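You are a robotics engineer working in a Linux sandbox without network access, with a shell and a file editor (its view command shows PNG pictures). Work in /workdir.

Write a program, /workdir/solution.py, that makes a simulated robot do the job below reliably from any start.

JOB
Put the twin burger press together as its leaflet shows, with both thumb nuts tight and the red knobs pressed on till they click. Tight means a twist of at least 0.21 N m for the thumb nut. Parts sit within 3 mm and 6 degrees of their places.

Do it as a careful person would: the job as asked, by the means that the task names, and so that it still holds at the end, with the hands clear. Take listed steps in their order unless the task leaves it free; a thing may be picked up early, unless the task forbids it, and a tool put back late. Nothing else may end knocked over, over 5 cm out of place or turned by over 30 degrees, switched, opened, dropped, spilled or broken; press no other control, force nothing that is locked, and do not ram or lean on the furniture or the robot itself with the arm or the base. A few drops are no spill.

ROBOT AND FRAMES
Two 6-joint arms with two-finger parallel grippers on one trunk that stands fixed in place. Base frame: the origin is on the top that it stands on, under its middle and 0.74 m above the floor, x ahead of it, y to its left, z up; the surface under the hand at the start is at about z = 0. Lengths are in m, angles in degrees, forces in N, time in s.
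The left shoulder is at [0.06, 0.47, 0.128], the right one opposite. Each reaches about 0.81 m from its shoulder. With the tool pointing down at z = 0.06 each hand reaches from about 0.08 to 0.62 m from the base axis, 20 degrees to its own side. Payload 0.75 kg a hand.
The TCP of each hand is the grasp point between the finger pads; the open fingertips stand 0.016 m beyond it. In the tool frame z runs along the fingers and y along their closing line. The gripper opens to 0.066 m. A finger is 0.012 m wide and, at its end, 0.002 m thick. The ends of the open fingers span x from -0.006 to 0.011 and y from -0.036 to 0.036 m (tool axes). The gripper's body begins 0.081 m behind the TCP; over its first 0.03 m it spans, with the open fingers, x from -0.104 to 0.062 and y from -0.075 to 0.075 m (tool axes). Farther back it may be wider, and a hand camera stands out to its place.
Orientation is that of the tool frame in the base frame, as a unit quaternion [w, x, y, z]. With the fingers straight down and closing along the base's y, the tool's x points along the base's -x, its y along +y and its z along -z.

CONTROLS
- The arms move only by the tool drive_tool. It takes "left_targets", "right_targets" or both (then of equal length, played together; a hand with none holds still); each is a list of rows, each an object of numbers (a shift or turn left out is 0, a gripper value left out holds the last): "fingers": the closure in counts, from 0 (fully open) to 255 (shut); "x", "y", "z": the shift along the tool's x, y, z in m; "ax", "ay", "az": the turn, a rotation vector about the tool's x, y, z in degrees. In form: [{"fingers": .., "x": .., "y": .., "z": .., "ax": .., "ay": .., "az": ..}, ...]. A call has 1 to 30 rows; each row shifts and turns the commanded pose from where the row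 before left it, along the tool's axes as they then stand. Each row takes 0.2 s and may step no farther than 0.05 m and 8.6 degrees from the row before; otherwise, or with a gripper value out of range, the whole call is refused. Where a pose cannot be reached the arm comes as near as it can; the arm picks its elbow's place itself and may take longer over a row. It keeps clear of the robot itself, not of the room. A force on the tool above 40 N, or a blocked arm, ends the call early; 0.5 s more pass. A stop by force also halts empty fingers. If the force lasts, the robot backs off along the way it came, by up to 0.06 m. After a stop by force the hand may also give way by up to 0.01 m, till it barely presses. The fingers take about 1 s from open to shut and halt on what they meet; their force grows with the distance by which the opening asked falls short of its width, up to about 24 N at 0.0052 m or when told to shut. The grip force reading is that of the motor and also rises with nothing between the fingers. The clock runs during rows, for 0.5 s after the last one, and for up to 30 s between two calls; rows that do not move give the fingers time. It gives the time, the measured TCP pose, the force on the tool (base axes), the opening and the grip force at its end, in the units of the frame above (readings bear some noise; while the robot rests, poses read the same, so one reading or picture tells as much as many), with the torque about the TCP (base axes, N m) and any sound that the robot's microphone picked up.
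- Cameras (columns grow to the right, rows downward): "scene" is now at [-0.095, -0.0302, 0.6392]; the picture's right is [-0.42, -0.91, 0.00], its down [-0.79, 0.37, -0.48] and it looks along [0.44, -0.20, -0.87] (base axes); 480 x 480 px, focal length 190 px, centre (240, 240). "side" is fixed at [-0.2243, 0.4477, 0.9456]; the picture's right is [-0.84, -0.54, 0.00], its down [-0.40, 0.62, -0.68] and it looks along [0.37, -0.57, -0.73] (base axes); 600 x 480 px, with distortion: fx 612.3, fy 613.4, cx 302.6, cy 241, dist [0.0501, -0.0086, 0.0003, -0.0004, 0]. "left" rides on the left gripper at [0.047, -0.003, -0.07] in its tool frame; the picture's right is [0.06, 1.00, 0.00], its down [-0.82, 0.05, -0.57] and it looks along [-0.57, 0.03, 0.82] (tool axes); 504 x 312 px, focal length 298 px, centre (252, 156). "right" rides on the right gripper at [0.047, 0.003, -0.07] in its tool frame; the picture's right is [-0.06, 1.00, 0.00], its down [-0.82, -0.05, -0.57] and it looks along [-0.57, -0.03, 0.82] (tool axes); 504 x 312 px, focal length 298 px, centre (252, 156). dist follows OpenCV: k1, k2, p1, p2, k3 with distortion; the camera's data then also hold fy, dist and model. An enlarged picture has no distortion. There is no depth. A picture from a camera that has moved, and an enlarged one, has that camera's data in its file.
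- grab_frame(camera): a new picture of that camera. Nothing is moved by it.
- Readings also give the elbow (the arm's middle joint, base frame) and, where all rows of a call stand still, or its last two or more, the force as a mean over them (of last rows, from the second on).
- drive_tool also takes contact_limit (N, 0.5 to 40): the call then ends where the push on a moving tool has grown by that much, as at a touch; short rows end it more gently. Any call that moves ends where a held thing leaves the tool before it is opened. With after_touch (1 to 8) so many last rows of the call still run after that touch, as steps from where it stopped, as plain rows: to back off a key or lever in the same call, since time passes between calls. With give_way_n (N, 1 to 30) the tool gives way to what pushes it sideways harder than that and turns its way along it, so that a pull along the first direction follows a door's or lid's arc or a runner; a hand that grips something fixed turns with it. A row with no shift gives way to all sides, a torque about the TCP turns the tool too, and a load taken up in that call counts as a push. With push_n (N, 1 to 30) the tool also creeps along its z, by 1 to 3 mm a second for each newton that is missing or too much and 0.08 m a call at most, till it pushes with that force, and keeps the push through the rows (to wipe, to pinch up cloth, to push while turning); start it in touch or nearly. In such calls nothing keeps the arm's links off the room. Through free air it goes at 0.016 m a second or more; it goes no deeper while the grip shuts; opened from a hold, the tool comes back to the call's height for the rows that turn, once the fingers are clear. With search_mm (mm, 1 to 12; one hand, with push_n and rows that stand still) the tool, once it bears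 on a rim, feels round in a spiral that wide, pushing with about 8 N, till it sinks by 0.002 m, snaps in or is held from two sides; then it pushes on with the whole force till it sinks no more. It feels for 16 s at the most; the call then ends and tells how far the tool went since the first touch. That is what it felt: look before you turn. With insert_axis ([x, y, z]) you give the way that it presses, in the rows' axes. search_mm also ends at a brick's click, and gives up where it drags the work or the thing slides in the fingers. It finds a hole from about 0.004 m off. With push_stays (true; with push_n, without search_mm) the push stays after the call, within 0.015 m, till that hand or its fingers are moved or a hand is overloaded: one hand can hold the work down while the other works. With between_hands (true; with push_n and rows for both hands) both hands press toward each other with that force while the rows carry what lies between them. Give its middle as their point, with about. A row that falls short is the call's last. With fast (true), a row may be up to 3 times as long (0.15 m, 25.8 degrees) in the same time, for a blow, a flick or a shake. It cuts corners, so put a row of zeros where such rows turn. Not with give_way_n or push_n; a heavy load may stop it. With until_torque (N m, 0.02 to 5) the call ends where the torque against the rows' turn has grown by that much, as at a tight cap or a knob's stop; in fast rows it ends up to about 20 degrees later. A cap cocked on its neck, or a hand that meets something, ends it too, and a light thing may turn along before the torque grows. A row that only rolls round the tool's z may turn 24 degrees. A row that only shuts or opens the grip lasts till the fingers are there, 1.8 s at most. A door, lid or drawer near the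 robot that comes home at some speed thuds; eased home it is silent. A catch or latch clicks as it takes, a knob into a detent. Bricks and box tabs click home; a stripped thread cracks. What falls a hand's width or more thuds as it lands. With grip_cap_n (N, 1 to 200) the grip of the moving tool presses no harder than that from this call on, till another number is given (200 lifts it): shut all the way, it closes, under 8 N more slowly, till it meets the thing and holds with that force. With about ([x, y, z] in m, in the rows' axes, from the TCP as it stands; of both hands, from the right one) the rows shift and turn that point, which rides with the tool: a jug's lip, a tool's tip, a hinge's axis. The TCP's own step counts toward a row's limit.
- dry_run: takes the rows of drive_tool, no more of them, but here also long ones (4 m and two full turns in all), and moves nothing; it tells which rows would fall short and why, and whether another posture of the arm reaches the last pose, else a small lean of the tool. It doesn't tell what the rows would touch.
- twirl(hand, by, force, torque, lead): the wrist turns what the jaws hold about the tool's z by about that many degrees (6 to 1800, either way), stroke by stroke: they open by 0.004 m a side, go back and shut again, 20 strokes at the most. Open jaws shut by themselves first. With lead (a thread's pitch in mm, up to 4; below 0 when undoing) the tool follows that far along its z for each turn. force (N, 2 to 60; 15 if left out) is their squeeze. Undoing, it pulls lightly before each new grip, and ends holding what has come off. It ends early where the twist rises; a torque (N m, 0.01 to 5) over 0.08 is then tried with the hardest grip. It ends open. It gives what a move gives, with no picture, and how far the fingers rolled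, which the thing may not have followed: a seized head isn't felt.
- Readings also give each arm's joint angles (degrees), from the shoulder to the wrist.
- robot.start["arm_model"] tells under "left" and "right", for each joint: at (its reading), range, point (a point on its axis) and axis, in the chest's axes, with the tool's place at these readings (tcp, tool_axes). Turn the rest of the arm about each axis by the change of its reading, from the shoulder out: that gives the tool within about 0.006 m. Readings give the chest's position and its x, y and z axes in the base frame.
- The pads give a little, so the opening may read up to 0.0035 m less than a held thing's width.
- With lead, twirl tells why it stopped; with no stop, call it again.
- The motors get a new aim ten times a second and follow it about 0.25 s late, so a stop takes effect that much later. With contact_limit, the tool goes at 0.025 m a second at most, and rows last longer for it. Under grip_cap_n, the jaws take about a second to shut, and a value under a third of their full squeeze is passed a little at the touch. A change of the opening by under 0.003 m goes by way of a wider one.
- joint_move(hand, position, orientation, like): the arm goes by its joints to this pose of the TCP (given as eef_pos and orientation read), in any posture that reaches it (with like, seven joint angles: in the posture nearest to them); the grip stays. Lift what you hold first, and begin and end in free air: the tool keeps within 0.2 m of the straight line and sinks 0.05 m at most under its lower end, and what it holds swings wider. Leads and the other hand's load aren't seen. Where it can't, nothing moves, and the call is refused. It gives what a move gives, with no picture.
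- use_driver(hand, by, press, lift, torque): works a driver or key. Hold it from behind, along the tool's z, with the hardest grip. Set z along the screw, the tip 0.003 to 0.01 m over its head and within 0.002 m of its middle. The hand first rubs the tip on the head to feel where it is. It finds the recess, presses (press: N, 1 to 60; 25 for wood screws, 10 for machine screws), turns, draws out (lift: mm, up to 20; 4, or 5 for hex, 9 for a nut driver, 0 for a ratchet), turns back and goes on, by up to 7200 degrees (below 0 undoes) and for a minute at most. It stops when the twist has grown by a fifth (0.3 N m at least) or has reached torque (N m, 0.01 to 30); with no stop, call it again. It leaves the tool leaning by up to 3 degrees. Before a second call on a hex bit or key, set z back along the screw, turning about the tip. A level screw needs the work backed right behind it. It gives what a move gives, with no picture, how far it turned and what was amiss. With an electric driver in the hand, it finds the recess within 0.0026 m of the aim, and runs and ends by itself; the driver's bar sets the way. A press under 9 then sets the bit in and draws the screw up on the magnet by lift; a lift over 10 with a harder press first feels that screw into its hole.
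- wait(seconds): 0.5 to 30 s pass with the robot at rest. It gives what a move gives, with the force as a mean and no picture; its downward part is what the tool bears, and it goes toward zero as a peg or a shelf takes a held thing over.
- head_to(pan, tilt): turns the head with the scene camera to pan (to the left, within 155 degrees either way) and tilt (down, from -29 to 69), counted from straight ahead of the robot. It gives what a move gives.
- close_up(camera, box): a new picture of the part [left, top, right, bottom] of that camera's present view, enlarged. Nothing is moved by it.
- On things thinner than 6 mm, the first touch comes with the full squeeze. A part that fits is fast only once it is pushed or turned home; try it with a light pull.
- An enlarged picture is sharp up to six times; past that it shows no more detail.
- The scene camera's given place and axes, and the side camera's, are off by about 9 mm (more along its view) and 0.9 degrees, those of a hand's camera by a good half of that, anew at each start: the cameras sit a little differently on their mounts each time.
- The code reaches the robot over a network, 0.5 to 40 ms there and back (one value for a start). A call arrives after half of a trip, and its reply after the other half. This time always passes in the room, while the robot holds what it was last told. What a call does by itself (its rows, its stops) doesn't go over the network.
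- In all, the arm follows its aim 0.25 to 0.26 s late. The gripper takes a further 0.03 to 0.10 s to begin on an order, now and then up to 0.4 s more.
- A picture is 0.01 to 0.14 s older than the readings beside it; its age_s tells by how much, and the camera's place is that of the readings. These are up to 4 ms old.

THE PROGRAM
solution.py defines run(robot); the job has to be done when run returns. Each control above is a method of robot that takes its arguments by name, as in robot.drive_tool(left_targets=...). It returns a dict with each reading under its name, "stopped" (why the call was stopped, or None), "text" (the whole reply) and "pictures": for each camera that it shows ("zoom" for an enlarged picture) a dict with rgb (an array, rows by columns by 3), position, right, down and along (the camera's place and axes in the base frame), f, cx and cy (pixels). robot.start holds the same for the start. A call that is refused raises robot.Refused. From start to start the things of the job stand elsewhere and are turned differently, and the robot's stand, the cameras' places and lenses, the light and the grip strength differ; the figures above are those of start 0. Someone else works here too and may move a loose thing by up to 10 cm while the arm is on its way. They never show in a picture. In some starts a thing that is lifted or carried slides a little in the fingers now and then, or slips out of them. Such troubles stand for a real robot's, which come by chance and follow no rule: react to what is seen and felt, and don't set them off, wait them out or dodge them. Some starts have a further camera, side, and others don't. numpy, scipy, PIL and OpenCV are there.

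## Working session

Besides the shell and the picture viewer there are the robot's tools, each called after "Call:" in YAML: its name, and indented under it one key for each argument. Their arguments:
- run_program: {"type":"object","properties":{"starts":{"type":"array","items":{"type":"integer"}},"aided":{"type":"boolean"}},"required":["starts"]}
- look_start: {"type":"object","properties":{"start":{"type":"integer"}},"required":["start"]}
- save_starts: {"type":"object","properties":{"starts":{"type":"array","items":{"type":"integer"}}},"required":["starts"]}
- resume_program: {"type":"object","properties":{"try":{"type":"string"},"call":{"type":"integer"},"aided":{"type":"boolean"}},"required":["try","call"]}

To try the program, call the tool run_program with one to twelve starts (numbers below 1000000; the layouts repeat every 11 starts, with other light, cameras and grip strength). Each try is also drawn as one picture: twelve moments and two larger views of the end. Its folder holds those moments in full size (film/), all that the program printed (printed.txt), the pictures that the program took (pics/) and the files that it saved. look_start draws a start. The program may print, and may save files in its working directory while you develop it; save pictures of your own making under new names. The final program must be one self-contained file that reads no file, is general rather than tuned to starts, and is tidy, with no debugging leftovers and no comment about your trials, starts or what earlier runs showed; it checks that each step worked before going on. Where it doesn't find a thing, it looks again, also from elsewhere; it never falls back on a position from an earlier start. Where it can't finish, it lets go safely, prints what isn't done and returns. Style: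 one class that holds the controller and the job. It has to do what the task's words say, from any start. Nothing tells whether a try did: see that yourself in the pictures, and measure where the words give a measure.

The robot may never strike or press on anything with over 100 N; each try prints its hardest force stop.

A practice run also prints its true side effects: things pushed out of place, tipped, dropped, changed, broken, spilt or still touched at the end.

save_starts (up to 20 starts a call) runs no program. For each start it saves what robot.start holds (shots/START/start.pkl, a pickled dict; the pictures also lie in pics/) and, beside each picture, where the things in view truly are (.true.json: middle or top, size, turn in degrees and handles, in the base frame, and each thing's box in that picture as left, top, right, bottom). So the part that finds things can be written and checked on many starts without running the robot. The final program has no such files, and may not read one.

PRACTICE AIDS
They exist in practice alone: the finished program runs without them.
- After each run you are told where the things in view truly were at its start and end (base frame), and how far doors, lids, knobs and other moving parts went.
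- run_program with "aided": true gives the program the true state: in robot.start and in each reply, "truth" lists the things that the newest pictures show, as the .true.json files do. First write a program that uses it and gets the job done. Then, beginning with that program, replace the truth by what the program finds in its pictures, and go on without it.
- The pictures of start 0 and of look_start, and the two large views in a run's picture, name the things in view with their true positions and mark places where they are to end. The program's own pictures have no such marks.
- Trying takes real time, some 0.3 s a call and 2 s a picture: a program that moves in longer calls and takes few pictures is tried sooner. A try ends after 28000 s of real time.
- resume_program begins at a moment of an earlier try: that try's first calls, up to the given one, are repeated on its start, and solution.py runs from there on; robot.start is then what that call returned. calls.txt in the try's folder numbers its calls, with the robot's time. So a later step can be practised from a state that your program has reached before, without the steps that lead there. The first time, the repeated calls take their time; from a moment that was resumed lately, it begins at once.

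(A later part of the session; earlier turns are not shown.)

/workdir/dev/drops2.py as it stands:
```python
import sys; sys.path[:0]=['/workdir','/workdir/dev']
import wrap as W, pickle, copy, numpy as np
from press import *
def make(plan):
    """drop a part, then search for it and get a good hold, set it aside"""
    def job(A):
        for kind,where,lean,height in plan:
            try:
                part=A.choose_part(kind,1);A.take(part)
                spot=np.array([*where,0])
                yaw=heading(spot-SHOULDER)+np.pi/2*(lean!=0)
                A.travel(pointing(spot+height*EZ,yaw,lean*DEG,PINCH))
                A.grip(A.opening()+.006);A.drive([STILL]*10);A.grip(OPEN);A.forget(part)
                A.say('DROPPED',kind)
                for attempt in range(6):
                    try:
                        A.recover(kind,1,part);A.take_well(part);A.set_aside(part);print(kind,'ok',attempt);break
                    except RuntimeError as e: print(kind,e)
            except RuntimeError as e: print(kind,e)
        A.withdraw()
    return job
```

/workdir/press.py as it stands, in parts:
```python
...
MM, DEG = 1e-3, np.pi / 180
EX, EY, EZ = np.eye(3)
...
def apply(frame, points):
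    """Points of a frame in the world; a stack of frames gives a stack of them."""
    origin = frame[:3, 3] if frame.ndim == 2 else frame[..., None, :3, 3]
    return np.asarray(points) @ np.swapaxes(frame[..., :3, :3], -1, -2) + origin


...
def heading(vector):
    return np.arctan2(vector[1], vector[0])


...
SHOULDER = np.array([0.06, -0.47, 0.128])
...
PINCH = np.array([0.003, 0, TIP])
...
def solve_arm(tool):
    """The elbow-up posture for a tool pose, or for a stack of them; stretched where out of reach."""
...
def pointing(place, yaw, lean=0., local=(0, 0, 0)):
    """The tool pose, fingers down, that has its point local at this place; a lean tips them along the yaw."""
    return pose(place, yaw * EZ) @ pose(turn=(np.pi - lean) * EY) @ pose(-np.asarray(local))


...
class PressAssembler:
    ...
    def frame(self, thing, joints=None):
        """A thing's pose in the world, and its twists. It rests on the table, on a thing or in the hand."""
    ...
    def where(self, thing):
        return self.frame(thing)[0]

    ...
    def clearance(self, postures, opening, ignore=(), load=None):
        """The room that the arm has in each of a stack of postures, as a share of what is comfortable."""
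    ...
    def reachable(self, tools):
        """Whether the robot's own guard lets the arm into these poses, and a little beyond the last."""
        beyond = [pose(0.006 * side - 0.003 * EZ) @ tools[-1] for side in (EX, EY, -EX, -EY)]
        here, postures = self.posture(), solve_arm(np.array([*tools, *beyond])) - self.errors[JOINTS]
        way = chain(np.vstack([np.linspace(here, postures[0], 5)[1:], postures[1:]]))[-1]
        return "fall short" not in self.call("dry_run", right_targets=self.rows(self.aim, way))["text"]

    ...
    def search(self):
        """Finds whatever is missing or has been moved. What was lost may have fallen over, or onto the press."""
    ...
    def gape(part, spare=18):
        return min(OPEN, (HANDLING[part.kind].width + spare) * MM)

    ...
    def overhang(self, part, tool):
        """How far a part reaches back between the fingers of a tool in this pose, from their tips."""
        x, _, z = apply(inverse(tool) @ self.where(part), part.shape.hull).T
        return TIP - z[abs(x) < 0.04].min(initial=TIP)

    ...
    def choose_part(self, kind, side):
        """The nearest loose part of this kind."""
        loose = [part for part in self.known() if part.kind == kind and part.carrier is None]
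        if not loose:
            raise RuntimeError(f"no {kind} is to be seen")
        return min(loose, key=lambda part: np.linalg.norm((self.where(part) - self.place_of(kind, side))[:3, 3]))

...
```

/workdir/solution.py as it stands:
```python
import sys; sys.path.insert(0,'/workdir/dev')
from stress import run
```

```bash
cd /workdir && cat dev/stress.py && cat dev/wrap.py | head -120 && awk 'length>120{print FILENAME": "FNR": "length}' src/*.py
```

```text
"""Practice only: lets the held part fall at random moments."""
import sys; sys.path[:0]=['/workdir','/workdir/dev']
import wrap as W, numpy as np
from press import *
NAME={'knob':'push knob','nut':'thumb nut','plunger':'press plunger','disc':'mould disc','ring':'mould ring','bridge':'press bridge'}
class Stress(W.Dev):
    P=.4;left=None;step=None
    def do_step(s,kind,side):
        rng=np.random.default_rng([int(abs(s.errors[0])*1e7),STEPS.index((kind,side))])
        s.left=int(rng.integers(4,75)) if rng.random()<s.P else None;s.step=kind
        return super().do_step(kind,side)
    def call(s,control,**k):
        rows=k.get('right_targets')
        if control=='drive_tool' and s.left is not None and s.held() is not None and s.held().kind==s.step and len(k)==1 and not any('fingers' in r for r in rows):
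            if s.left>=len(rows): s.left-=len(rows)
            else:
                i=min(s.left,24);s.left=None;part=s.held()
                wide=int(255*(1-min(OPEN,s.opening()+.009)/OPEN))
                r=super().call(control,right_targets=rows[:i]+[dict(rows[i],fingers=wide)]+(rows[i+1:]+[STILL]*3)[:3])
                r=dict(super().call(control,right_targets=[STILL,STILL,{'fingers':255},STILL]),stopped='INJECTED drop')
                tr=[f"{np.round(np.array(t['centre'])/MM).astype(int)} t{t['tilt']:.0f}" for t in s.robot.grab_frame(camera='scene')['truth'] if t['name']==NAME[part.kind]]
                s.say('DROP',part.kind,'from',s.where(part)[:3,3]/MM,'open',s.opening(),'truth',*tr)
                return r
        return super().call(control,**k)
def run(robot): W.run(robot,cls=Stress)
"""Development wrapper: logs calls, fits and moves of press.PressAssembler."""
import sys,pickle,traceback,time,os,json
sys.path[:0]=['/workdir','/workdir/dev']
import numpy as np, cv2
from press import *
np.set_printoptions(suppress=True,linewidth=200,precision=1)
def overlay(A,p,things):
    im=p.rgb[...,::-1].copy();m=A.open_view(p)
    for t in things:
        if t.pose is None: continue
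        o=A.outline(p,t,m)
        if len(o.scale)<4: continue
        off,w=A.nearest_edges(p,o,.5*MM)
        for (a,b),k in zip(o.pixels,w): cv2.circle(im,(int(a*16),int(b*16)),10,(255,0,255) if k>.25 else (255,255,0),-1,cv2.LINE_AA,4)
    return im
class Dev(PressAssembler):
    def __init__(s,robot):
        s.f=open('log.txt','w',buffering=1);s.n=0;s.depth=0;s.k=0;s.t0=time.time();os.makedirs('ov',exist_ok=True);s.raw=[];s.shares=[];super().__init__(robot)
    def say(s,*a): print(f'{s.n:4d} {s.reading["clock"]:6.1f}',' '*s.depth,*a,file=s.f)
    def call(s,control,**k):
        r=super().call(control,**k);s.n+=1
        s.raw.append((s.n,control,k,{a:b for a,b in r.items() if a not in('pictures','truth')}))
        t=r['text']
        if control=='dry_run':
            if 'fall short' in t: s.say('DRY',t[29:120].replace('\n',' | '))
        elif control not in('grab_frame','close_up'):
            extra=[l for l in t.split('\n') if not l.startswith(('left_','right_','chest','head pan','clock','right joints allow','left joints allow','stops so far'))]
            if extra or 'push_n' in k: s.say('CALL',control,{a:b for a,b in k.items() if 'targets' not in a},' | '.join(extra)[:330],'tool',s.where('hand')[:3,3]/MM,'open',r['right_grip_width'])
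        return r
    def match(s,*a):
        r=super().match(*a);s.shares.append(r[0]);return r
    def fit(s,pictures,t,*a): return s.logged(super().fit,pictures,t,*a)
    def follow_up(s,pictures,t,*a): return s.logged(super().follow_up,pictures,t,*a)
    def logged(s,f,pictures,t,*args):
        b=s.frame(t,pictures[0].joints)[0]
        ok=f(pictures,t,*args);s.k+=1
        a=s.frame(t,pictures[0].joints)[0];loc=t.pose
        s.say(f'fit#{s.k} {t.kind}','ok' if ok else 'NO',' '.join(f'{x:.2f}' for x in s.shares),'at',a[:3,3]/MM,'d',(a-b)[:3,3]/MM,'tilt',a[:2,2]/DEG,*(['in hand',loc[:3,3]/MM,f'{np.arccos(min(1,-loc[2,2]))/DEG:.0f}'] if t.carrier=='hand' else ['on base',loc[:3,3]/MM] if t.carrier is s.base else []),f'yaw {heading(a[:3,0])/DEG:.1f}'*(t.kind=='base'));s.shares=[]
        if pictures[0].joints is not None:
            sel=pictures[:2] if len(pictures)<5 else pictures[1:4:2]
            cv2.imwrite(f'ov/{s.k:03d}.jpg',np.hstack([overlay(s,p,[t]) for p in sel]),[1,88])
        return ok
    def follow(s,postures):
        try: super().follow(postures)
        finally:
            e=s.where('hand');g=chain(postures[-1])[-1]
            s.say('move',len(postures),'to',g[:3,3]/MM,'err',(e-g)[:3,3]/MM,f'lag {abs(s.lag).max()/DEG:.1f}','F',np.array(s.reading.get('right_mean force',s.reading['right_contact_force'])))
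    def choose(s,tools,costs,opening,retreat,ignore=(),load=None):
        t=super().choose(tools,costs,opening,retreat,ignore,load)
        s.say('choose',None if t is None else f'q {solve_arm(t)/DEG} lean {np.arccos(min(1,-t[2,2]))/DEG:.0f} room {s.clearance(solve_arm(t),opening,ignore,load):.2f}');return t
    def grip(s,o):
        super().grip(o);s.say(f'grip {o/MM:.0f} -> {s.opening()/MM:.1f}')
    def roll(s,a,**k):
        t=super().roll(a,**k);s.say(f'roll {a/DEG:.0f} twist',t and round(t,2),'tool',s.where('hand')[:3,3]/MM);return t
    def miss(s,part,frame):
        m=super().miss(part,frame)
        if m[0]<.03 and not any(part is x for x in s.fitted.values()): s.say('miss',np.array(m)/[MM,MM,DEG])
        return m
    def try_poses(s,pictures,t,frames,doubt):
        t0=time.time();sh,fr=super().try_poses(pictures,t,frames,doubt);top=sorted(s.shares)[::-1][:3];s.shares=[];s.k+=1
        if fr is None: s.say('try none');return sh,fr
        s.say(f'try#{s.k} {t.kind} n={len(frames)} {time.time()-t0:.0f}s',f'{sh:.2f} tilt {np.arccos(fr[2,2].clip(-1,1))/DEG:.0f} yaw {heading(fr[:3,2])/DEG:.0f} {(fr[:3,3]/MM).round().astype(int)} top {max(top):.2f}')
        old=t.pose;t.pose=inverse(s.where(t.carrier))@fr
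        cv2.imwrite(f'ov/{s.k:03d}.jpg',np.hstack([overlay(s,p,[t]) for p in pictures[:3]]),[1,88]);t.pose=old
        return sh,fr
    def way_to(s,tool):
        w,r=super().way_to(tool)
        if r<.3: s.say(f'TIGHT way {r:.2f} to',tool[:3,3]/MM)
        return w,r
    def lay(s,part,frame):
        s.say('LAY',part.kind,frame[:3,3]/MM,f'tilt {np.arccos(frame[2,2].clip(-1,1))/DEG:.0f} yaw {heading(frame[:3,2])/DEG:.0f}');super().lay(part,frame)
    def blots(s,pictures,part):
        r=super().blots(pictures,part)
        if r: s.say('blots',part.kind,*[(x/MM).round().astype(int) for x in r])
        return r
    def forget(s,t):
        s.say('FORGET',t.kind);super().forget(t)
def traced(name):
    def f(s,*a,**k):
        s.say('>>',name,*[getattr(x,'kind',x) for x in a if not isinstance(x,(np.ndarray,list))]);s.depth+=1
        try: return getattr(super(Dev,s),name)(*a,**k)
        except RuntimeError as e:
            if not getattr(e,'said',0): s.say('!!',name,e);e.said=1
            raise
        finally: s.depth-=1
    setattr(Dev,name,f)
for n in('survey','calibrate','take','insert','lower_in','set_aside','let_go','do_step','tighten','press_on','recover','search','examine','back_off','seek_on_press','stand_up','reseat','mend_rings','withdraw'):
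    if hasattr(PressAssembler,n): traced(n)
def snapshot(A):
    st={k:v for k,v in A.__dict__.items() if k not in('robot','f','raw')}
    st['first_survey']=[SimpleNamespace(**{k:v for k,v in vars(p).items() if k not in('slopes','grain')}) for p in A.first_survey]
    st['reading']={k:v for k,v in A.reading.items() if k!='pictures'}
    os.makedirs('state',exist_ok=True);pickle.dump(st,open(f'state/{A.n}.pkl','wb'))
def _do_step(s,*a,_f=Dev.do_step):
    snapshot(s);return _f(s,*a)
Dev.do_step=_do_step
def restore(A,run,n):
    st=pickle.load(open(f'/workdir/runs/{run}/state/{n}.pkl','rb'))
    for k in('t0','depth'): st.pop(k,None)
    A.__dict__.update(st);A.n=n;A.reading=A.robot.start
    for t in A.things:
        t.shape=SHAPES[t.kind];t.number=[id(x) for x in A.things].index(id(t))
        for k,v in vars(A.fresh).items(): t.__dict__.setdefault(k,v)
    if np.ndim(A.wall)==0: A.wall=pose(A.wall*EY);A.map_room()
def go_on(A,steps=99):
    try:
        for st in [st for st in STEPS if st not in A.fitted][:steps]: A.do_step(*st)
    except RuntimeError as e: print('Giving up',e)
    A.withdraw()
def run(robot,job=Dev.assemble,state=None,cls=Dev):
    A=cls(robot);A.fresh=SimpleNamespace(**vars(A.base))
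    import shutil;shutil.copy('/workdir/press.py','press.py')
    if state: restore(A,*state)
    else: pickle.dump(dict(robot.start),open('start.pkl','wb'))
    try: job(A)
    except Exception as e:
        A.say(traceback.format_exc());print('CRASHED',repr(e)[:150])
    finally:
        A.say('errors',A.errors[:6]/DEG,A.errors[6:9]/MM,'wall',A.distance_to_wall(SHOULDER),'real',time.time()-A.t0)
        pickle.dump(A.raw,open('raw.pkl','wb'))
src/a_head.py: 212: 121
src/c_find.py: 143: 122
src/d_move.py: 209: 121
src/e_job.py: 577: 122
```

Call:
run_program:
  starts: [62,6,7,8,9,10]
  aided: true

```text
start 62: the program ran to its end; ended at 1009 s after 815 calls; force stops 0; side effects: none; picture: runs/038_start62/film.png
truly, at the start (base frame, m): press base middle [0.306, -0.248, 0.051], turned -95.0 degrees; press bridge middle [0.203, -0.233, 0.005], turned -88.0 degrees; mould ring middle [0.071, -0.191, 0.016], turned 72.0 degrees; mould disc middle [0.234, -0.063, 0.005], turned 45.0 degrees; press plunger middle [0.517, -0.5, 0.047], turned 49.0 degrees; mould ring middle [0.415, -0.185, 0.016], turned -125.0 degrees; mould disc middle [0.358, 0.071, 0.005], turned 88.0 degrees; press plunger middle [0.421, -0.475, 0.047], turned 48.0 degrees; thumb nut middle [0.219, -0.429, 0.008], turned 157.0 degrees; push knob middle [0.415, -0.279, 0.013], turned 158.0 degrees; thumb nut middle [0.43, -0.342, 0.008], turned -112.0 degrees; push knob middle [0.248, -0.572, 0.013], turned -147.0 degrees; mustard jar middle [0.34, 0.515, 0.053], turned -93.0 degrees; pump stand middle [0.333, 0.36, 0.02], turned -90.0 degrees; pump barrel middle [0.419, 0.215, 0.067], turned 90.0 degrees; pump barrel middle [0.371, 0.215, 0.067], turned 90.0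 degrees
truly, at the end (base frame, m): press base middle [0.302, -0.248, 0.051], turned -93.0 degrees; press bridge middle [0.301, -0.249, 0.085], turned -93.0 degrees; mould ring middle [0.3, -0.284, 0.033], turned 32.0 degrees; mould disc middle [0.304, -0.212, 0.022], turned -63.0 degrees; press plunger middle [0.3, -0.285, 0.074], turned 124.0 degrees; mould ring middle [0.304, -0.212, 0.033], turned 143.0 degrees; mould disc middle [0.3, -0.285, 0.022], turned 104.0 degrees; press plunger middle [0.304, -0.213, 0.074], turned -26.0 degrees; thumb nut middle [0.297, -0.336, 0.097], turned -169.0 degrees; push knob middle [0.304, -0.213, 0.126], turned 50.0 degrees; thumb nut middle [0.307, -0.161, 0.097], turned 116.0 degrees; push knob middle [0.3, -0.285, 0.125], turned -141.0 degrees; mustard jar middle [0.34, 0.515, 0.053], turned -93.0 degrees; pump stand middle [0.333, 0.36, 0.02], turned -90.0 degrees; pump barrel middle [0.419, 0.215, 0.067], turned 90.0 degrees; pump barrel middle [0.371, 0.215, 0.067], turned 90.0 degrees
Setback with a ring: the arm stopped: INJECTED drop.
Setback with a plunger: the arm stopped: INJECTED drop.
Setback with a nut: the arm stopped: INJECTED drop.
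Setback with a knob: the arm stopped: INJECTED drop.
The press is put together.

start 6: the program ran to its end; ended at 481 s after 1180 calls; force stops 0; side effects: none; picture: runs/038_start6/film.png
truly, at the start (base frame, m): press base middle [0.303, -0.265, 0.051], turned -93.0 degrees; press bridge middle [0.212, -0.268, 0.005], turned -89.0 degrees; mould ring middle [0.319, -0.104, 0.016], turned 90.0 degrees; mould disc middle [0.289, -0.005, 0.005], turned 26.0 degrees; press plunger middle [0.311, -0.502, 0.047], turned 116.0 degrees; mould ring middle [0.101, -0.288, 0.016], turned 144.0 degrees; mould disc middle [0.15, 0.115, 0.005], turned -43.0 degrees; press plunger middle [0.158, -0.548, 0.047], turned -123.0 degrees; thumb nut middle [0.401, -0.219, 0.008], turned -122.0 degrees; push knob middle [0.399, -0.364, 0.013], turned 172.0 degrees; thumb nut middle [0.361, -0.42, 0.008], turned -23.0 degrees; push knob middle [0.499, -0.457, 0.013], turned 34.0 degrees; mustard jar middle [0.34, 0.515, 0.053], turned -93.0 degrees; pump stand middle [0.333, 0.36, 0.02], turned -90.0 degrees; pump barrel middle [0.419, 0.215, 0.067], turned 90.0 degrees; pump barrel middle [0.371, 0.215, 0.067], turned 90.0 degrees
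truly, at the end (base frame, m): press base middle [0.303, -0.265, 0.051], turned -93.0 degrees; press bridge middle [0.212, -0.268, 0.005], turned -89.0 degrees; mould ring middle [0.305, -0.229, 0.033], turned -12.0 degrees; mould disc middle [0.307, -0.229, 0.022], turned -124.0 degrees; press plunger middle [0.305, -0.228, 0.074], turned 53.0 degrees; mould ring middle [0.302, -0.3, 0.033], turned 124.0 degrees; mould disc middle [0.302, -0.3, 0.022], turned -56.0 degrees; press plunger middle [0.158, -0.548, 0.047], turned -123.0 degrees; thumb nut middle [0.401, -0.219, 0.008], turned -122.0 degrees; push knob middle [0.399, -0.364, 0.013], turned 172.0 degrees; thumb nut middle [0.361, -0.42, 0.008], turned -23.0 degrees; push knob middle [0.499, -0.457, 0.013], turned 34.0 degrees; mustard jar middle [0.34, 0.515, 0.053], turned -93.0 degrees; pump stand middle [0.333, 0.36, 0.02], turned -90.0 degrees; pump barrel middle [0.419, 0.215, 0.067], turned 90.0 degrees; pump barrel middle [0.371, 0.215, 0.067], turned 90.0 degrees
Setback with a disc: the arm stopped: INJECTED drop.
Setback with a plunger: there is no way to take the plunger.
Setback with a plunger: there is no way to take the plunger.
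Setback with a plunger: there is no way to take the plunger.
Setback with a plunger: there is no way to take the plunger.
Setback with a plunger: there is no way to take the plunger.
Setback with a plunger: there is no way to take the plunger.
Setback with a plunger: there is no way to take the plunger.
Setback with a plunger: there is no way to take the plunger.
Setback with a plunger: there is no way to take the plunger.
Giving up: the plunger could not be fitted.
Not fitted: plunger, bridge, nut, nut, knob, knob.

start 7: the program ran to its end; ended at 1874 s after 1371 calls; force stops 3, the hardest at 44 N; side effects: none; picture: runs/038_start7/film.png
truly, at the start (base frame, m): press base middle [0.306, -0.248, 0.051], turned -95.0 degrees; press bridge middle [0.203, -0.233, 0.005], turned -88.0 degrees; mould ring middle [0.071, -0.191, 0.016], turned 72.0 degrees; mould disc middle [0.234, -0.063, 0.005], turned 45.0 degrees; press plunger middle [0.517, -0.5, 0.047], turned 49.0 degrees; mould ring middle [0.415, -0.185, 0.016], turned -125.0 degrees; mould disc middle [0.358, 0.071, 0.005], turned 88.0 degrees; press plunger middle [0.421, -0.475, 0.047], turned 48.0 degrees; thumb nut middle [0.219, -0.429, 0.008], turned 157.0 degrees; push knob middle [0.415, -0.279, 0.013], turned 158.0 degrees; thumb nut middle [0.43, -0.342, 0.008], turned -112.0 degrees; push knob middle [0.248, -0.572, 0.013], turned -147.0 degrees; mustard jar middle [0.34, 0.515, 0.053], turned -93.0 degrees; pump stand middle [0.333, 0.36, 0.02], turned -90.0 degrees; ketchup jar middle [0.24, 0.515, 0.053], turned -86.0 degrees; pump barrel middle [0.419, 0.215, 0.067], turned 90.0 degrees
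truly, at the end (base frame, m): press base middle [0.303, -0.248, 0.051], turned -94.0 degrees; press bridge middle [0.303, -0.249, 0.085], turned -94.0 degrees; mould ring middle [0.3, -0.284, 0.033], turned 28.0 degrees; mould disc middle [0.225, -0.078, 0.005], turned -83.0 degrees; press plunger middle [0.3, -0.284, 0.074], turned 120.0 degrees; mould ring middle [0.306, -0.213, 0.033], turned 137.0 degrees; mould disc middle [0.3, -0.284, 0.022], turned 74.0 degrees; press plunger middle [0.307, -0.212, 0.064], turned -120.0 degrees; thumb nut middle [0.296, -0.336, 0.097], turned 131.0 degrees; push knob middle [0.296, -0.191, 0.106], turned 14.0 degrees; thumb nut middle [0.309, -0.16, 0.097], turned 96.0 degrees; push knob middle [0.248, -0.572, 0.013], turned -147.0 degrees; mustard jar middle [0.34, 0.515, 0.053], turned -93.0 degrees; pump stand middle [0.333, 0.36, 0.02], turned -90.0 degrees; pump barrel middle [0.419, 0.215, 0.067], turned 90.0 degrees; pump barrel middle [0.371, 0.215, 0.067], turned 90.0 degrees
Setback with a ring: the arm stopped: INJECTED drop.
Setback with a ring: the arm stopped: INJECTED drop.
Setback with a disc: the arm stopped: INJECTED drop.
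Setback with a plunger: the arm stopped: INJECTED drop.
Setback with a nut: the arm stopped: INJECTED drop.
Setback with a knob: the knob does not sit at its place.
Setback with a knob: the knob does not sit at its place.
Setback with a knob: the knob does not sit at its place.
Setback with a knob: the knob does not sit at its place.
Setback with a knob: the knob does not sit at its place.
Setback with a knob: the arm stopped: stopped in row 1 (right hand): the force on the tool passed its limit at 44 N (the readings are from after the stop); the commanded pose is now the measured one.
Setback with a knob: the knob does not sit at its place.
Setback with a knob: the knob is not where it was.
Setback with a knob: the knob is not where it was.
Giving up: the knob could not be fitted.
Not fitted: knob, knob.

start 8: the program ran to its end; ended at 1195 s after 909 calls; force stops 0; side effects: none; picture: runs/038_start8/film.png
truly, at the start (base frame, m): press base middle [0.211, -0.104, 0.051], turned 1.0 degrees; press bridge middle [0.085, -0.288, 0.005], turned 87.0 degrees; mould ring middle [0.39, -0.023, 0.016], turned -26.0 degrees; mould disc middle [0.432, -0.178, 0.005], turned 141.0 degrees; press plunger middle [0.312, -0.355, 0.047], turned 84.0 degrees; mould ring middle [0.437, -0.334, 0.016], turned 105.0 degrees; mould disc middle [0.297, 0.008, 0.005], turned 84.0 degrees; press plunger middle [0.23, -0.541, 0.047], turned -53.0 degrees; thumb nut middle [0.457, -0.443, 0.008], turned -173.0 degrees; push knob middle [0.184, -0.352, 0.013], turned 67.0 degrees; thumb nut middle [0.201, -0.442, 0.008], turned 54.0 degrees; push knob middle [0.3, -0.28, 0.013], turned -126.0 degrees; pump spout middle [0.309, 0.128, 0.011], turned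 -90.0 degrees; pump plunger middle [0.275, 0.215, 0.061], turned 90.0 degrees; pump plunger middle [0.323, 0.215, 0.061], turned 90.0 degrees; pump barrel middle [0.371, 0.215, 0.067], turned 90.0 degrees
truly, at the end (base frame, m): press base middle [0.211, -0.11, 0.051], turned -1.0 degrees; press bridge middle [0.21, -0.11, 0.085], turned -1.0 degrees; mould ring middle [0.315, -0.105, 0.033], turned -9.0 degrees; mould disc middle [0.175, -0.109, 0.022], turned 102.0 degrees; press plunger middle [0.247, -0.11, 0.074], turned -137.0 degrees; mould ring middle [0.175, -0.109, 0.033], turned 124.0 degrees; mould disc middle [0.246, -0.111, 0.022], turned -29.0 degrees; press plunger middle [0.175, -0.109, 0.074], turned -14.0 degrees; thumb nut middle [0.123, -0.108, 0.097], turned -164.0 degrees; push knob middle [0.175, -0.109, 0.125], turned 47.0 degrees; thumb nut middle [0.299, -0.111, 0.097], turned -166.0 degrees; push knob middle [0.247, -0.11, 0.125], turned -7.0 degrees; pump stand middle [0.333, 0.36, 0.02], turned -90.0 degrees; drip pan middle [0.216, 0.36, 0.008], turned -92.0 degrees; pump barrel middle [0.371, 0.215, 0.067], turned 90.0 degrees; pump plunger middle [0.323, 0.215, 0.061], turned 90.0 degrees
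Setback with a ring: the arm stopped: INJECTED drop.
Setback with a ring: the arm stopped: INJECTED drop.
Setback with a disc: the disc has shifted in the fingers.
Setback with a disc: the ring is not where it was.
Setback with a disc: there is no way to take the ring.
Setback with a disc: there is no way to take the ring.
Setback with a plunger: the fingers missed the ring.
Setback with a plunger: there is no way to take the ring.
Setback with a plunger: there is no way to take the ring.
Setback with a plunger: there is no way to take the ring.
The press is put together.

start 9: the program ran to its end; ended at 1105 s after 882 calls; force stops 0; side effects: none; picture: runs/038_start9/film.png
truly, at the start (base frame, m): press base middle [0.333, -0.275, 0.051], turned -86.0 degrees; press bridge middle [0.093, -0.167, 0.005], turned 143.0 degrees; mould ring middle [0.515, 0.013, 0.016], turned 21.0 degrees; mould disc middle [0.311, 0.075, 0.005], turned -96.0 degrees; press plunger middle [0.224, -0.427, 0.047], turned 34.0 degrees; mould ring middle [0.288, -0.062, 0.016], turned 100.0 degrees; mould disc middle [0.125, -0.038, 0.005], turned -168.0 degrees; press plunger middle [0.392, -0.506, 0.047], turned 88.0 degrees; thumb nut middle [0.266, -0.514, 0.008], turned 14.0 degrees; push knob middle [0.158, -0.295, 0.013], turned -99.0 degrees; thumb nut middle [0.244, -0.353, 0.008], turned -115.0 degrees; push knob middle [0.378, -0.429, 0.013], turned -95.0 degrees; pump spout middle [0.309, 0.178, 0.011], turned -90.0 degrees; pump plunger middle [0.275, 0.265, 0.061], turned 90.0 degrees; pump spout middle [0.419, 0.178, 0.011], turned -90.0 degrees; pump plunger middle [0.323, 0.265, 0.061], turned 90.0 degrees
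truly, at the end (base frame, m): press base middle [0.332, -0.275, 0.051], turned -86.0 degrees; press bridge middle [0.332, -0.276, 0.085], turned 94.0 degrees; mould ring middle [0.335, -0.311, 0.033], turned 18.0 degrees; mould disc middle [0.335, -0.311, 0.022], turned -83.0 degrees; press plunger middle [0.33, -0.239, 0.074], turned -40.0 degrees; mould ring middle [0.33, -0.239, 0.033], turned -7.0 degrees; mould disc middle [0.331, -0.239, 0.022], turned 35.0 degrees; press plunger middle [0.336, -0.311, 0.074], turned 132.0 degrees; thumb nut middle [0.338, -0.363, 0.097], turned -55.0 degrees; push knob middle [0.33, -0.239, 0.125], turned 133.0 degrees; thumb nut middle [0.326, -0.187, 0.097], turned 49.0 degrees; push knob middle [0.336, -0.311, 0.125], turned -69.0 degrees; pump stand middle [0.332, 0.41, 0.02], turned -90.0 degrees; drip pan middle [0.216, 0.41, 0.008], turned -92.0 degrees; pump barrel middle [0.371, 0.265, 0.067], turned 90.0 degrees; pump plunger middle [0.323, 0.265, 0.061], turned 90.0 degrees
Setback with a ring: the arm stopped: INJECTED drop.
Setback with a ring: the arm stopped: INJECTED drop.
Setback with a disc: the arm stopped: INJECTED drop.
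Setback with a bridge: the arm stopped: INJECTED drop.
Setback with a knob: the arm stopped: INJECTED drop.
Setback with a knob: the knob is not where it was.
The press is put together.

start 10: the program ran to its end; ended at 1513 s after 1142 calls; force stops 0; side effects: none; picture: runs/038_start10/film.png
truly, at the start (base frame, m): press base middle [0.252, -0.171, 0.051], turned -92.0 degrees; press bridge middle [0.147, -0.105, 0.005], turned 84.0 degrees; mould ring middle [0.355, -0.075, 0.016], turned -170.0 degrees; mould disc middle [0.092, 0.12, 0.005], turned 26.0 degrees; press plunger middle [0.195, -0.537, 0.047], turned 153.0 degrees; mould ring middle [0.37, -0.266, 0.016], turned -102.0 degrees; mould disc middle [0.059, -0.254, 0.005], turned 1.0 degrees; press plunger middle [0.379, -0.415, 0.047], turned -69.0 degrees; thumb nut middle [0.207, -0.35, 0.008], turned 175.0 degrees; push knob middle [0.357, -0.524, 0.013], turned -105.0 degrees; thumb nut middle [0.19, -0.454, 0.008], turned -88.0 degrees; push knob middle [0.459, -0.457, 0.013], turned 162.0 degrees; mustard jar middle [0.29, 0.565, 0.053], turned -93.0 degrees; pump stand middle [0.283, 0.41, 0.02], turned -90.0 degrees; sauce pump leaflet middle [0.599, 0.41, 0.133], turned -90.0 degrees; pump barrel middle [0.369, 0.265, 0.067], turned 90.0 degrees
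truly, at the end (base frame, m): press base middle [0.251, -0.171, 0.051], turned -93.0 degrees; press bridge middle [0.252, -0.172, 0.085], turned 86.0 degrees; mould ring middle [0.254, -0.136, 0.033], turned 102.0 degrees; mould disc middle [0.249, -0.207, 0.022], turned 22.0 degrees; press plunger middle [0.25, -0.208, 0.074], turned -141.0 degrees; mould ring middle [0.25, -0.207, 0.033], turned -78.0 degrees; mould disc middle [0.255, -0.135, 0.022], turned -123.0 degrees; press plunger middle [0.255, -0.136, 0.074], turned -154.0 degrees; thumb nut middle [0.256, -0.083, 0.097], turned -133.0 degrees; push knob middle [0.25, -0.208, 0.125], turned -103.0 degrees; thumb nut middle [0.246, -0.259, 0.097], turned -56.0 degrees; push knob middle [0.255, -0.136, 0.125], turned 88.0 degrees; mustard jar middle [0.29, 0.565, 0.053], turned -93.0 degrees; pump stand middle [0.283, 0.41, 0.02], turned -90.0 degrees; sauce pump leaflet middle [0.599, 0.41, 0.133], turned -90.0 degrees; pump barrel middle [0.369, 0.265, 0.067], turned 90.0 degrees
Setback with a ring: the arm stopped: INJECTED drop.
Setback with a ring: the arm stopped: stopped in row 7 (right hand): the held thing left the tool; the commanded pose is now the measured one.
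Setback with a ring: the arm stopped: INJECTED drop.
Setback with a plunger: the arm stopped: INJECTED drop.
Setback with a nut: the arm stopped: INJECTED drop.
Setback with a nut: the arm stopped: stopped in row 4 (right hand): the held thing left the tool; the commanded pose is now the measured one.
Setback with a nut: the arm stopped: INJECTED drop.
The press is put together.
```

```bash
cd /workdir && grep -n "leant\|TIGHT" runs/038_*/log.txt | cut -c1-150 | head -40; grep -n "DROP\|!!\|do_step" runs/038_start6/log.txt | cut -c1-200 | head -40; tail -2 runs/038_start6/log.txt
```

```text
33:  39   39.2  >> do_step ring 1
75:  77   92.0  >> do_step ring -1
120: 116  143.5  >> do_step disc 1
163: 157  190.6  >> do_step disc -1
183: 181  223.1    DROP disc from [145.8  24.8  30.9] open 0.0 truth [ 306 -229   22] t0 [153  88   5] t0
185: 181  223.1    !! set_aside the arm stopped: INJECTED drop
251: 245  293.2  >> do_step plunger 1
305: 292  353.9  >> do_step plunger -1
401: 383  355.9    !! take there is no way to take the plunger
510: 485  376.0    !! take there is no way to take the plunger
619: 587  393.6    !! take there is no way to take the plunger
728: 689  410.9    !! take there is no way to take the plunger
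831: 786  424.3    !! take there is no way to take the plunger
934: 883  436.0    !! take there is no way to take the plunger
1037: 980  447.4    !! take there is no way to take the plunger
1140:1077  459.3    !! take there is no way to take the plunger
1243:1174  471.0    !! take there is no way to take the plunger
1244:1174  471.0   !! do_step the plunger could not be fitted
1179  480.6   move 3 to [ 340. -440.  270.] err [ 0.6 -3.2  1.9] lag 3.0 F [ 3.1 -0.1  2.1]
1179  480.6  errors [ 2.3  0.1 -0.1 -2.4 -1.1 -2.4] [ 3.2  1.7 -1.8] wall 0.17951100743616227 real 913.1826364994049
```

```bash
cd /workdir && sed -n 1,32p runs/038_start6/log.txt | cut -c1-190; sed -n 305,402p runs/038_start6/log.txt | cut -c1-170 | awk '!/DRY/ || NR%8==0'; grep -h "wall" runs/03[0-9]_*/log.txt | cut -c1-120 | awk '{print $(NF-2)}' | tr '\n' ' '
```

```text
   0    0.0  >> survey
   1    2.4   move 7 to [ 340. -440.  270.] err [ 0.8 -0.1 -1.3] lag 0.3 F [ 0.6 -0.7 -1.8]
   9    3.4   fit#1 base ok 0.78 at [ 308.  -249.5   -0. ] d [-0.8 -3.6 -0. ] tilt [-0. -0.] yaw 87.8
   9    3.4   fit#2 bridge ok 0.97 at [ 218.1 -253.1   -0. ] d [-2.  -1.9 -0. ] tilt [ 0. -0.] 
   9    3.4   fit#3 plunger ok 0.81 at [ 318.8 -483.7   -0. ] d [ 3.1 -5.6 -0. ] tilt [-0. -0.] 
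   9    3.4   fit#4 plunger ok 0.77 at [ 166.7 -530.     0. ] d [-2.  -4.9  0. ] tilt [-0. -0.] 
   9    3.4   fit#5 disc ok 1.00 at [155.5 134.7  -0. ] d [-4.   3.4 -0. ] tilt [0. 0.] 
   9    3.4   fit#6 disc ok 0.90 at [294.9  13.9  -0. ] d [-2.   2.2 -0. ] tilt [-0. -0.] 
   9    3.4   fit#7 ring ok 0.92 at [325.7 -85.3   0. ] d [-3.5  1.8  0. ] tilt [-0. -0.] 
   9    3.4   fit#8 ring ok 0.93 at [ 108.2 -270.8    0. ] d [-1.4 -1.2  0. ] tilt [-0.  0.] 
   9    3.4   fit#9 nut ok 0.92 at [ 408.6 -200.4   -0. ] d [-0.5  1.5 -0. ] tilt [ 0. -0.] 
   9    3.4   fit#10 nut ok 0.88 at [ 369.3 -401.5    0. ] d [ 1.5 -0.8  0. ] tilt [0. 0.] 
   9    3.4   fit#11 knob ok 0.95 at [ 406.4 -345.1   -0. ] d [ 1.4 -0.8 -0. ] tilt [-0.  0.] 
   9    3.4   fit#12 knob ok 0.93 at [ 506.2 -437.5   -0. ] d [ 0.7 -0.  -0. ] tilt [-0.  0.] 
   9    3.4  >> calibrate
  10    9.4   grip 24 -> 23.8
  13   11.1   grip 66 -> 66.0
  15   11.1   fit#13 fingers ok 0.99 at [ 340.9 -439.7  271. ] d [-0. -0. -0.] tilt [0.  0.2] in hand [ 0. -0.  0.] 180 
  16   11.1   choose q [ 45.    0.3  91.2  -0.   88.5 143.3] lean 0 room 6.72
  17   18.0   move 28 to [ 315.2 -214.8  220. ] err [-0.5 -0.1 -1.7] lag 0.4 F [-2.1 -2.4 -1.8]
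  20   18.0   choose q [ 58.9  -8.  102.8 -10.   84.8  88. ] lean 10 room 4.12
  21   22.2   move 13 to [ 253.8 -215.9  211.6] err [0.1 0.7 0.6] lag 0.8 F [1.8 2.6 1.1]
  24   22.2   choose q [41.7  2.4 88.7 -0.  98.9  0. ] lean 10 room 7.23
  25   27.2   move 19 to [ 311.7 -245.5  222.7] err [ 0.5 -0.2  1.5] lag 0.6 F [-2.8 -2.2 -1.8]
  28   27.2   choose q [ 15.2 -22.9 120.9  19.   74.5 -70.4] lean 20 room 3.49
  29   31.6   move 16 to [ 296.9 -340.5  197.6] err [-0.2  0.3  1.7] lag 0.5 F [3.  0.7 1.3]
  32   31.6   choose q [ 47.3  -1.8  93.7  -9.   92.4 -64.5] lean 10 room 6.12
  33   34.6   move 8 to [ 310.1 -245.1  222.7] err [ 0.3 -1.9 -5. ] lag 0.6 F [-2.2 -2.2 -1.9]
  36   34.6   choose q [  38.5    0.3   91.2    0.    88.5 -143.3] lean 0 room 6.52
  37   39.2   move 17 to [ 342.6 -245.5  220. ] err [-0.4  1.5  2.1] lag 0.5 F [-2.7 -1.9 -1.2]
  39   39.2   fit#14 base ok 0.88 at [ 302.6 -258.2   -0. ] d [ -8.  -11.8  -0. ] tilt [-0. -0.] yaw 88.1
  39   39.2   fit#15 base ok 0.90 at [ 303. -260.   -0.] d [ 0.5 -1.8  0. ] tilt [-0.1 -0. ] yaw 88.5
 292  353.9  >> do_step plunger -1
 292  353.9   >> take plunger
 293  355.9    grip 66 -> 65.7
 298  355.9    DRY row 5, 6, 7, 8, 9 (row 5: the arm would meet the robot's body; short by 0.037 m and 0.0 deg
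 306  355.9    DRY row 5, 6, 7, 8, 9 (row 5: the arm would meet the robot's body; short by 0.028 m and 0.0 deg
 314  355.9    DRY row 5, 6, 7, 8, 9 (row 5: the arm would meet the robot's body; short by 0.04 m and 0.0 degr
 322  355.9    DRY row 5, 6, 7, 8, 9 (row 5: the arm would meet the robot's body; short by 0.042 m and 0.0 deg
 323  355.9    choose None
 329  355.9    DRY row 5, 6, 7, 8, 9 (row 5: the arm would meet the robot's body; short by 0.031 m and 0.0 deg
 337  355.9    DRY row 5, 6, 7, 8, 9 (row 5: the arm would meet the robot's body; short by 0.02 m and 0.0 degr
 345  355.9    DRY row 5, 6, 7, 8, 9 (row 5: the arm would meet the robot's body; short by 0.023 m and 0.0 deg
 353  355.9    DRY row 5, 6, 7, 8, 9 (row 5: the arm would meet the robot's body; short by 0.026 m and 0.0 deg
 353  355.9    choose None
 360  355.9    DRY row 6, 7, 8, 9 (row 6: the arm would meet the robot's body; short by 0.008 m and 0.0 degree
 368  355.9    DRY row 5, 6, 7, 8, 9 (row 5: the arm would meet the robot's body; short by 0.006 m and 0.0 deg
 376  355.9    DRY row 6, 7, 8, 9 (row 6: the arm would meet the robot's body; short by 0.007 m and 0.0 degree
 383  355.9    choose None
 383  355.9    !! take there is no way to take the plunger
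 383  355.9   >> recover plunger -1 plunger
0.12603922422418712 0.13250000000000628 0.177274579246058 0.12854975395135942 0.1332162812302779 0.17452221914546556 0.18018568557544112 0.07393528814877381 0.1813210271427524 0.1265000000000065 0.1356266075942984 0.12767524152833082 0.13266297480137518 0.174231155084262 0.12761885784723032 0.13351503085977645 0.1760224089643163 0.1790000000000046 0.13597212996454822 0.17951100743616227 0.18050000000000455 0.1835554357220897 0.17741862340724102 0.1294816692027208 
```

```bash
cd /workdir && for d in runs/0[1-3]*_start*; do n=${d##*start}; if [ $((n % 11)) = 6 ] && [ -f $d/log.txt ]; then echo "== $d $(tail -1 $d/printed.txt | cut -c1-60)"; grep -A3 "do_step plunger" $d/log.txt | grep -v DRY | grep choose | cut -c1-150; awk '/do_step plunger -1/{f=1} f&&/DRY/{c++} f&&/choose/{print c, $0; exit}' $d/log.txt | cut -c1-150; fi; done
```

```text
== runs/014_start28 Not fitted: plunger, bridge, nut, nut, knob, knob.
 255  306.1    choose q [ -6.8 -10.8 131.2  -0.   59.6   0. ] lean 0 room 3.05
30  330  360.9    choose None
== runs/015_start28 
== runs/018_start28 The hand could not withdraw: the arm did not get where it wa
30  330  360.8    choose None
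== runs/019_start28 Giving up the plunger could not be fitted
30  330  360.8    choose None
== runs/020_start28 
== runs/021_start28 
30  330  360.8    choose None
== runs/026_start39 The press is put together.
 213  257.1    choose q [ 43.3  -7.6 109.8  -0.   77.8  44.1] lean 0 room 6.06
30  296  320.8    choose None
== runs/027_start50 The press is put together.
 259  306.9    choose q [ 40.4  -7.9 110.   -0.   77.8  43.8] lean 0 room 6.06
30  361  385.1    choose None
== runs/031_start61 The press is put together.
 215  246.5    choose q [ 42.4  -7.7 109.8  -0.   77.8  44.1] lean 0 room 6.06
30  295  313.3    choose None
== runs/038_start6 Not fitted: plunger, bridge, nut, nut, knob, knob.
 246  293.2    choose q [ 42.6  -7.8 110.   -0.   77.8  43.7] lean 0 room 6.06
30  323  355.9    choose None
```

```bash
cd /workdir && for d in runs/026_start39 runs/027_start50 runs/031_start61; do echo == $d; awk '/do_step plunger -1/{f=1} f&&/DRY/{c++; l=$0} f&&/choose/{print c, $0; print l; n++; if(n>=3 || $0!~/None/) exit}' $d/log.txt | cut -c1-150; tail -1 $d/log.txt; done; sed -n 370,401p runs/038_start6/log.txt | cut -c1-130 | awk '{print $1,$(NF-5),$(NF-4),$4,$5}' | tr '\n' ';'
```

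```text
== runs/026_start39
30  296  320.8    choose None
 296  320.8    DRY row 5, 7, 8, 9 (row 5: the arm would meet the robot's body; short by 0.008 m and 0.0 degree
30  297  320.8    choose q [-28.8 -37.1 146.6  -3.4  75.5 -32.7] lean 6 room 0.82
 296  320.8    DRY row 5, 7, 8, 9 (row 5: the arm would meet the robot's body; short by 0.008 m and 0.0 degree
 826  994.2  errors [ 3.1 -0.  -0.  -2.6 -1.4 -2.2] [-2.   0.3  2.5] wall -0.638500000000005 real 1616.7647905349731
== runs/027_start50
30  361  385.1    choose None
 361  385.1    DRY row 5, 6, 7, 8, 9 (row 5: the arm would meet the robot's body; short by 0.014 m and 0.0 deg
30  362  385.1    choose q [-32.1 -36.5 146.3  -3.4  75.2 -32.8] lean 6 room 0.96
 361  385.1    DRY row 5, 6, 7, 8, 9 (row 5: the arm would meet the robot's body; short by 0.014 m and 0.0 deg
 886 1065.6  errors [ 0.2  0.1 -0.1 -2.5 -1.3 -2.6] [ -0.    1.2 -12.6] wall -0.6550000000000044 real 1119.9519047737122
== runs/031_start61
30  295  313.3    choose None
 295  313.3    DRY row 5, 6, 7, 8, 9 (row 5: the arm would meet the robot's body; short by 0.051 m and 0.0 deg
60  325  313.3    choose None
 325  313.3    DRY row 5, 6, 7, 8, 9 (row 5: the arm would meet the robot's body; short by 0.016 m and 0.0 deg
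60  326  313.3    choose q [-30.3 -36.9 146.5  -3.4  75.4 -32.8] lean 6 room 0.89
 325  313.3    DRY row 5, 6, 7, 8, 9 (row 5: the arm would meet the robot's body; short by 0.016 m and 0.0 deg
 864 1011.8  errors [ 2.  -0.   0.1 -2.4 -1.4 -2.4] [ -3.9   1.7 -12.3] wall 0.18018568557544112 real 1324.8634057044983
354 by 0.005 row 6,;355 by 0.006 row 6,;356 by 0.004 row 5,;357 by 0.007 row 6,;358 by 0.008 row 6,;359 by 0.006 row 6,;360 by 0.008 row 6,;361 by 0.006 row 6,;362 by 0.007 row 7,;363 by 0.007 row 6,;364 by 0.007 row 6,;365 by 0.004 row 5,;366 by 0.006 row 6,;367 by 0.007 row 6,;368 by 0.006 row 5,;369 by 0.004 row 5,;370 by 0.007 row 6,;371 by 0.006 row 6,;372 by 0.007 row 6,;373 by 0.007 row 6,;374 by 0.005 row 5,;375 by 0.007 row 6,;376 by 0.007 row 6,;377 by 0.007 row 7,;378 by 0.006 row 6,;379 by 0.004 row 5,;380 by 0.006 row 6,;381 by 0.008 row 6,;382 by 0.007 row 6,;383 by 0.005 row 5,;awk: cmd. line:1: (FILENAME=- FNR=31) fatal: attempt to access field -1
```

```bash
cd /workdir && cat > dev/g1.py <<'EOF'
import sys; sys.path[:0]=['/workdir','/workdir/dev']
import wrap as W, numpy as np, pickle, re
from press import *
def job(A):
    part=A.choose_part('plunger',-1);frame=A.where(part);print(frame[:3,3],A.errors[:6]/DEG)
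    radial=heading(frame[:3,3]-SHOULDER)
    options=np.array(list(itertools.product(radial+np.arange(-170,171,10)*DEG,np.arange(-48,49,6)*DEG)));out=[]
    for grip in (48,66,88):
        middle=apply(frame,(grip+5)*MM*EZ)
        tools=np.array([pointing(middle+0.003*abs(np.sin(l))*EZ,y,l,PINCH-0.005*EZ) for y,l in options])
        ways=np.repeat(tools[:,None],4,1)
        ret=[-t[:3,2]*(A.overhang(part,t)+.055) for t in tools]
        ways[...,:3,3]+=np.linspace(0,1,4)[:,None]*np.reshape(ret,(-1,1,3))
        room=A.clearance(solve_arm(ways),A.gape(part),[part]).min(1)
        for i in np.flatnonzero(room>-.15):
            A.reachable(ways[i,[3,0]]);t=A.raw[-1][3]['text']
            m=re.search(r'row (\d+): (.*?); short by ([\d.]+) m',t)
            out.append((grip,round((options[i,0]-radial)/DEG),round(options[i,1]/DEG),room[i],m and m.groups(),solve_arm(tools[i])))
    pickle.dump(out,open('out.pkl','wb'));print(len(out))
def run(robot): W.run(robot,job,('038_start6',292))
EOF
printf "import sys; sys.path.insert(0,'/workdir/dev')\nfrom g1 import run\n" > solution.py; sed -n 290,294p runs/038_start6/calls.txt | cut -c1-100; cat dev/drops2.py | tail -5
```

```text
290 350.8 s drive_tool
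291 353.9 s drive_tool
292 354.0 s grab_frame
293 354.0 s close_up
294 355.9 s drive_tool
                        A.recover(kind,1,part);A.take_well(part);A.set_aside(part);print(kind,'ok',attempt);break
                    except RuntimeError as e: print(kind,e)
            except RuntimeError as e: print(kind,e)
        A.withdraw()
    return job
```

```bash
cd /workdir && grep -n "DROP\|!!\|do_step" runs/038_start7/log.txt | cut -c1-200 | head -30; echo; grep -n "DROP\|!!\|do_step" runs/038_start8/log.txt | cut -c1-200 | head -40
```

```text
33:  39   38.8  >> do_step ring 1
56:  64   78.2    DROP ring from [ 311.4 -222.3   36.9] open 0.0 truth [  71 -191   16] t0 [ 309 -213   33] t0
58:  64   78.2    !! insert the arm stopped: INJECTED drop
74:  75   95.4  >> do_step ring -1
103: 103  135.7     DROP ring from [ 299.2 -295.    23.6] open 0.0587 truth [ 302 -284   33] t0 [ 309 -213   33] t0
105: 103  135.7     !! lower_in the arm stopped: INJECTED drop
176: 161  213.6  >> do_step disc 1
194: 183  243.9    DROP disc from [ 292.9 -209.9  132.8] open 0.0 truth [225 -78   5] t180 [358  71   5] t0
196: 183  243.9    !! insert the arm stopped: INJECTED drop
217: 198  265.4  >> do_step disc -1
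294: 272  349.5  >> do_step plunger 1
321: 299  386.1    DROP plunger from [ 387.9 -334.3   80.8] open 0.0 truth [ 517 -500   47] t0 [ 402 -394   47] t0
323: 299  386.1    !! insert the arm stopped: INJECTED drop
394: 364  463.8  >> do_step plunger -1
445: 408  523.3  >> do_step bridge 0
513: 465  598.1  >> do_step nut 1
528: 483  621.1    DROP nut from [ 426.6 -349.3   26.3] open 0.0 truth [ 219 -429    8] t0 [ 431 -335    8] t0
530: 483  621.1    !! take the arm stopped: INJECTED drop
711: 652  863.1  >> do_step nut -1
862: 783 1033.4  >> do_step knob 1
1286:1157 1547.1    !! let_go the arm stopped: stopped in row 1 (right hand): the force on the tool passed its limit at 44 N (the readings are from after the stop); the commanded pose is now the measu
1463:1323 1816.7    !! take the knob is not where it was
1506:1361 1865.1    !! take the knob is not where it was
1507:1361 1865.1   !! do_step the knob could not be fitted

33:  40   43.2  >> do_step ring 1
54:  63   78.7    DROP ring from [268.1 -89.1 138.7] open 0.0 truth [315 -97  33] t0 [ 437 -334   16] t0
56:  63   78.7    !! insert the arm stopped: INJECTED drop
71:  73   92.7  >> do_step ring -1
103: 104  137.0     DROP ring from [ 166.4 -100.4   22.1] open 0.0588 truth [315 -97  33] t0 [ 175 -105   33] t0
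105: 104  137.0     !! lower_in the arm stopped: INJECTED drop
121: 114  151.9  >> do_step disc 1
143: 138  183.2    !! insert the disc has shifted in the fingers
181: 172  230.5     !! reseat the ring is not where it was
220: 216  296.0     !! reseat there is no way to take the ring
237: 227  313.5     !! reseat there is no way to take the ring
287: 272  365.3  >> do_step disc -1
331: 313  412.3  >> do_step plunger 1
358: 339  444.7     !! reseat the fingers missed the ring
386: 369  488.1     !! reseat there is no way to take the ring
403: 380  505.5     !! reseat there is no way to take the ring
420: 391  523.0     !! reseat there is no way to take the ring
478: 441  591.8  >> do_step plunger -1
533: 490  659.0  >> do_step bridge 0
590: 537  726.2  >> do_step nut 1
766: 694  918.6  >> do_step nut -1
906: 814 1081.9  >> do_step knob 1
955: 859 1134.8  >> do_step knob -1
```

Call:
resume_program:
  try: "038_start6"
  call: 293

```text
start 6: the program ran to its end; ended at 369 s after 458 calls; force stops 0; side effects: none; picture: runs/039_start6/film.png
truly, at the start (base frame, m): press base middle [0.303, -0.265, 0.051], turned -93.0 degrees; press bridge middle [0.212, -0.268, 0.005], turned -89.0 degrees; mould ring middle [0.319, -0.104, 0.016], turned 90.0 degrees; mould disc middle [0.289, -0.005, 0.005], turned 26.0 degrees; press plunger middle [0.311, -0.502, 0.047], turned 116.0 degrees; mould ring middle [0.101, -0.288, 0.016], turned 144.0 degrees; mould disc middle [0.15, 0.115, 0.005], turned -43.0 degrees; press plunger middle [0.158, -0.548, 0.047], turned -123.0 degrees; thumb nut middle [0.401, -0.219, 0.008], turned -122.0 degrees; push knob middle [0.399, -0.364, 0.013], turned 172.0 degrees; thumb nut middle [0.361, -0.42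, 0.008], turned -23.0 degrees; push knob middle [0.499, -0.457, 0.013], turned 34.0 degrees; mustard jar middle [0.34, 0.515, 0.053], turned -93.0 degrees; pump stand middle [0.333, 0.36, 0.02], turned -90.0 degrees; pump barrel middle [0.419, 0.215, 0.067], turned 90.0 degrees; pump barrel middle [0.371, 0.215, 0.067], turned 90.0 degrees
truly, at the end (base frame, m): press base middle [0.303, -0.265, 0.051], turned -93.0 degrees; press bridge middle [0.212, -0.268, 0.005], turned -89.0 degrees; mould ring middle [0.305, -0.229, 0.033], turned -12.0 degrees; mould disc middle [0.307, -0.229, 0.022], turned -124.0 degrees; press plunger middle [0.305, -0.228, 0.074], turned 53.0 degrees; mould ring middle [0.302, -0.3, 0.033], turned 124.0 degrees; mould disc middle [0.302, -0.3, 0.022], turned -56.0 degrees; press plunger middle [0.158, -0.548, 0.047], turned -123.0 degrees; thumb nut middle [0.401, -0.219, 0.008], turned -122.0 degrees; push knob middle [0.399, -0.364, 0.013], turned 172.0 degrees; thumb nut middle [0.361, -0.42, 0.008], turned -23.0 degrees; push knob middle [0.499, -0.457, 0.013], turned 34.0 degrees; mustard jar middle [0.34, 0.515, 0.053], turned -93.0 degrees; pump stand middle [0.333, 0.36, 0.02], turned -90.0 degrees; pump barrel middle [0.419, 0.215, 0.067], turned 90.0 degrees; pump barrel middle [0.371, 0.215, 0.067], turned 90.0 degrees
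[ 0.2 -0.5 -0. ] [ 2.4  0.2 -0.2 -2.5 -1.  -2.6]
458
```

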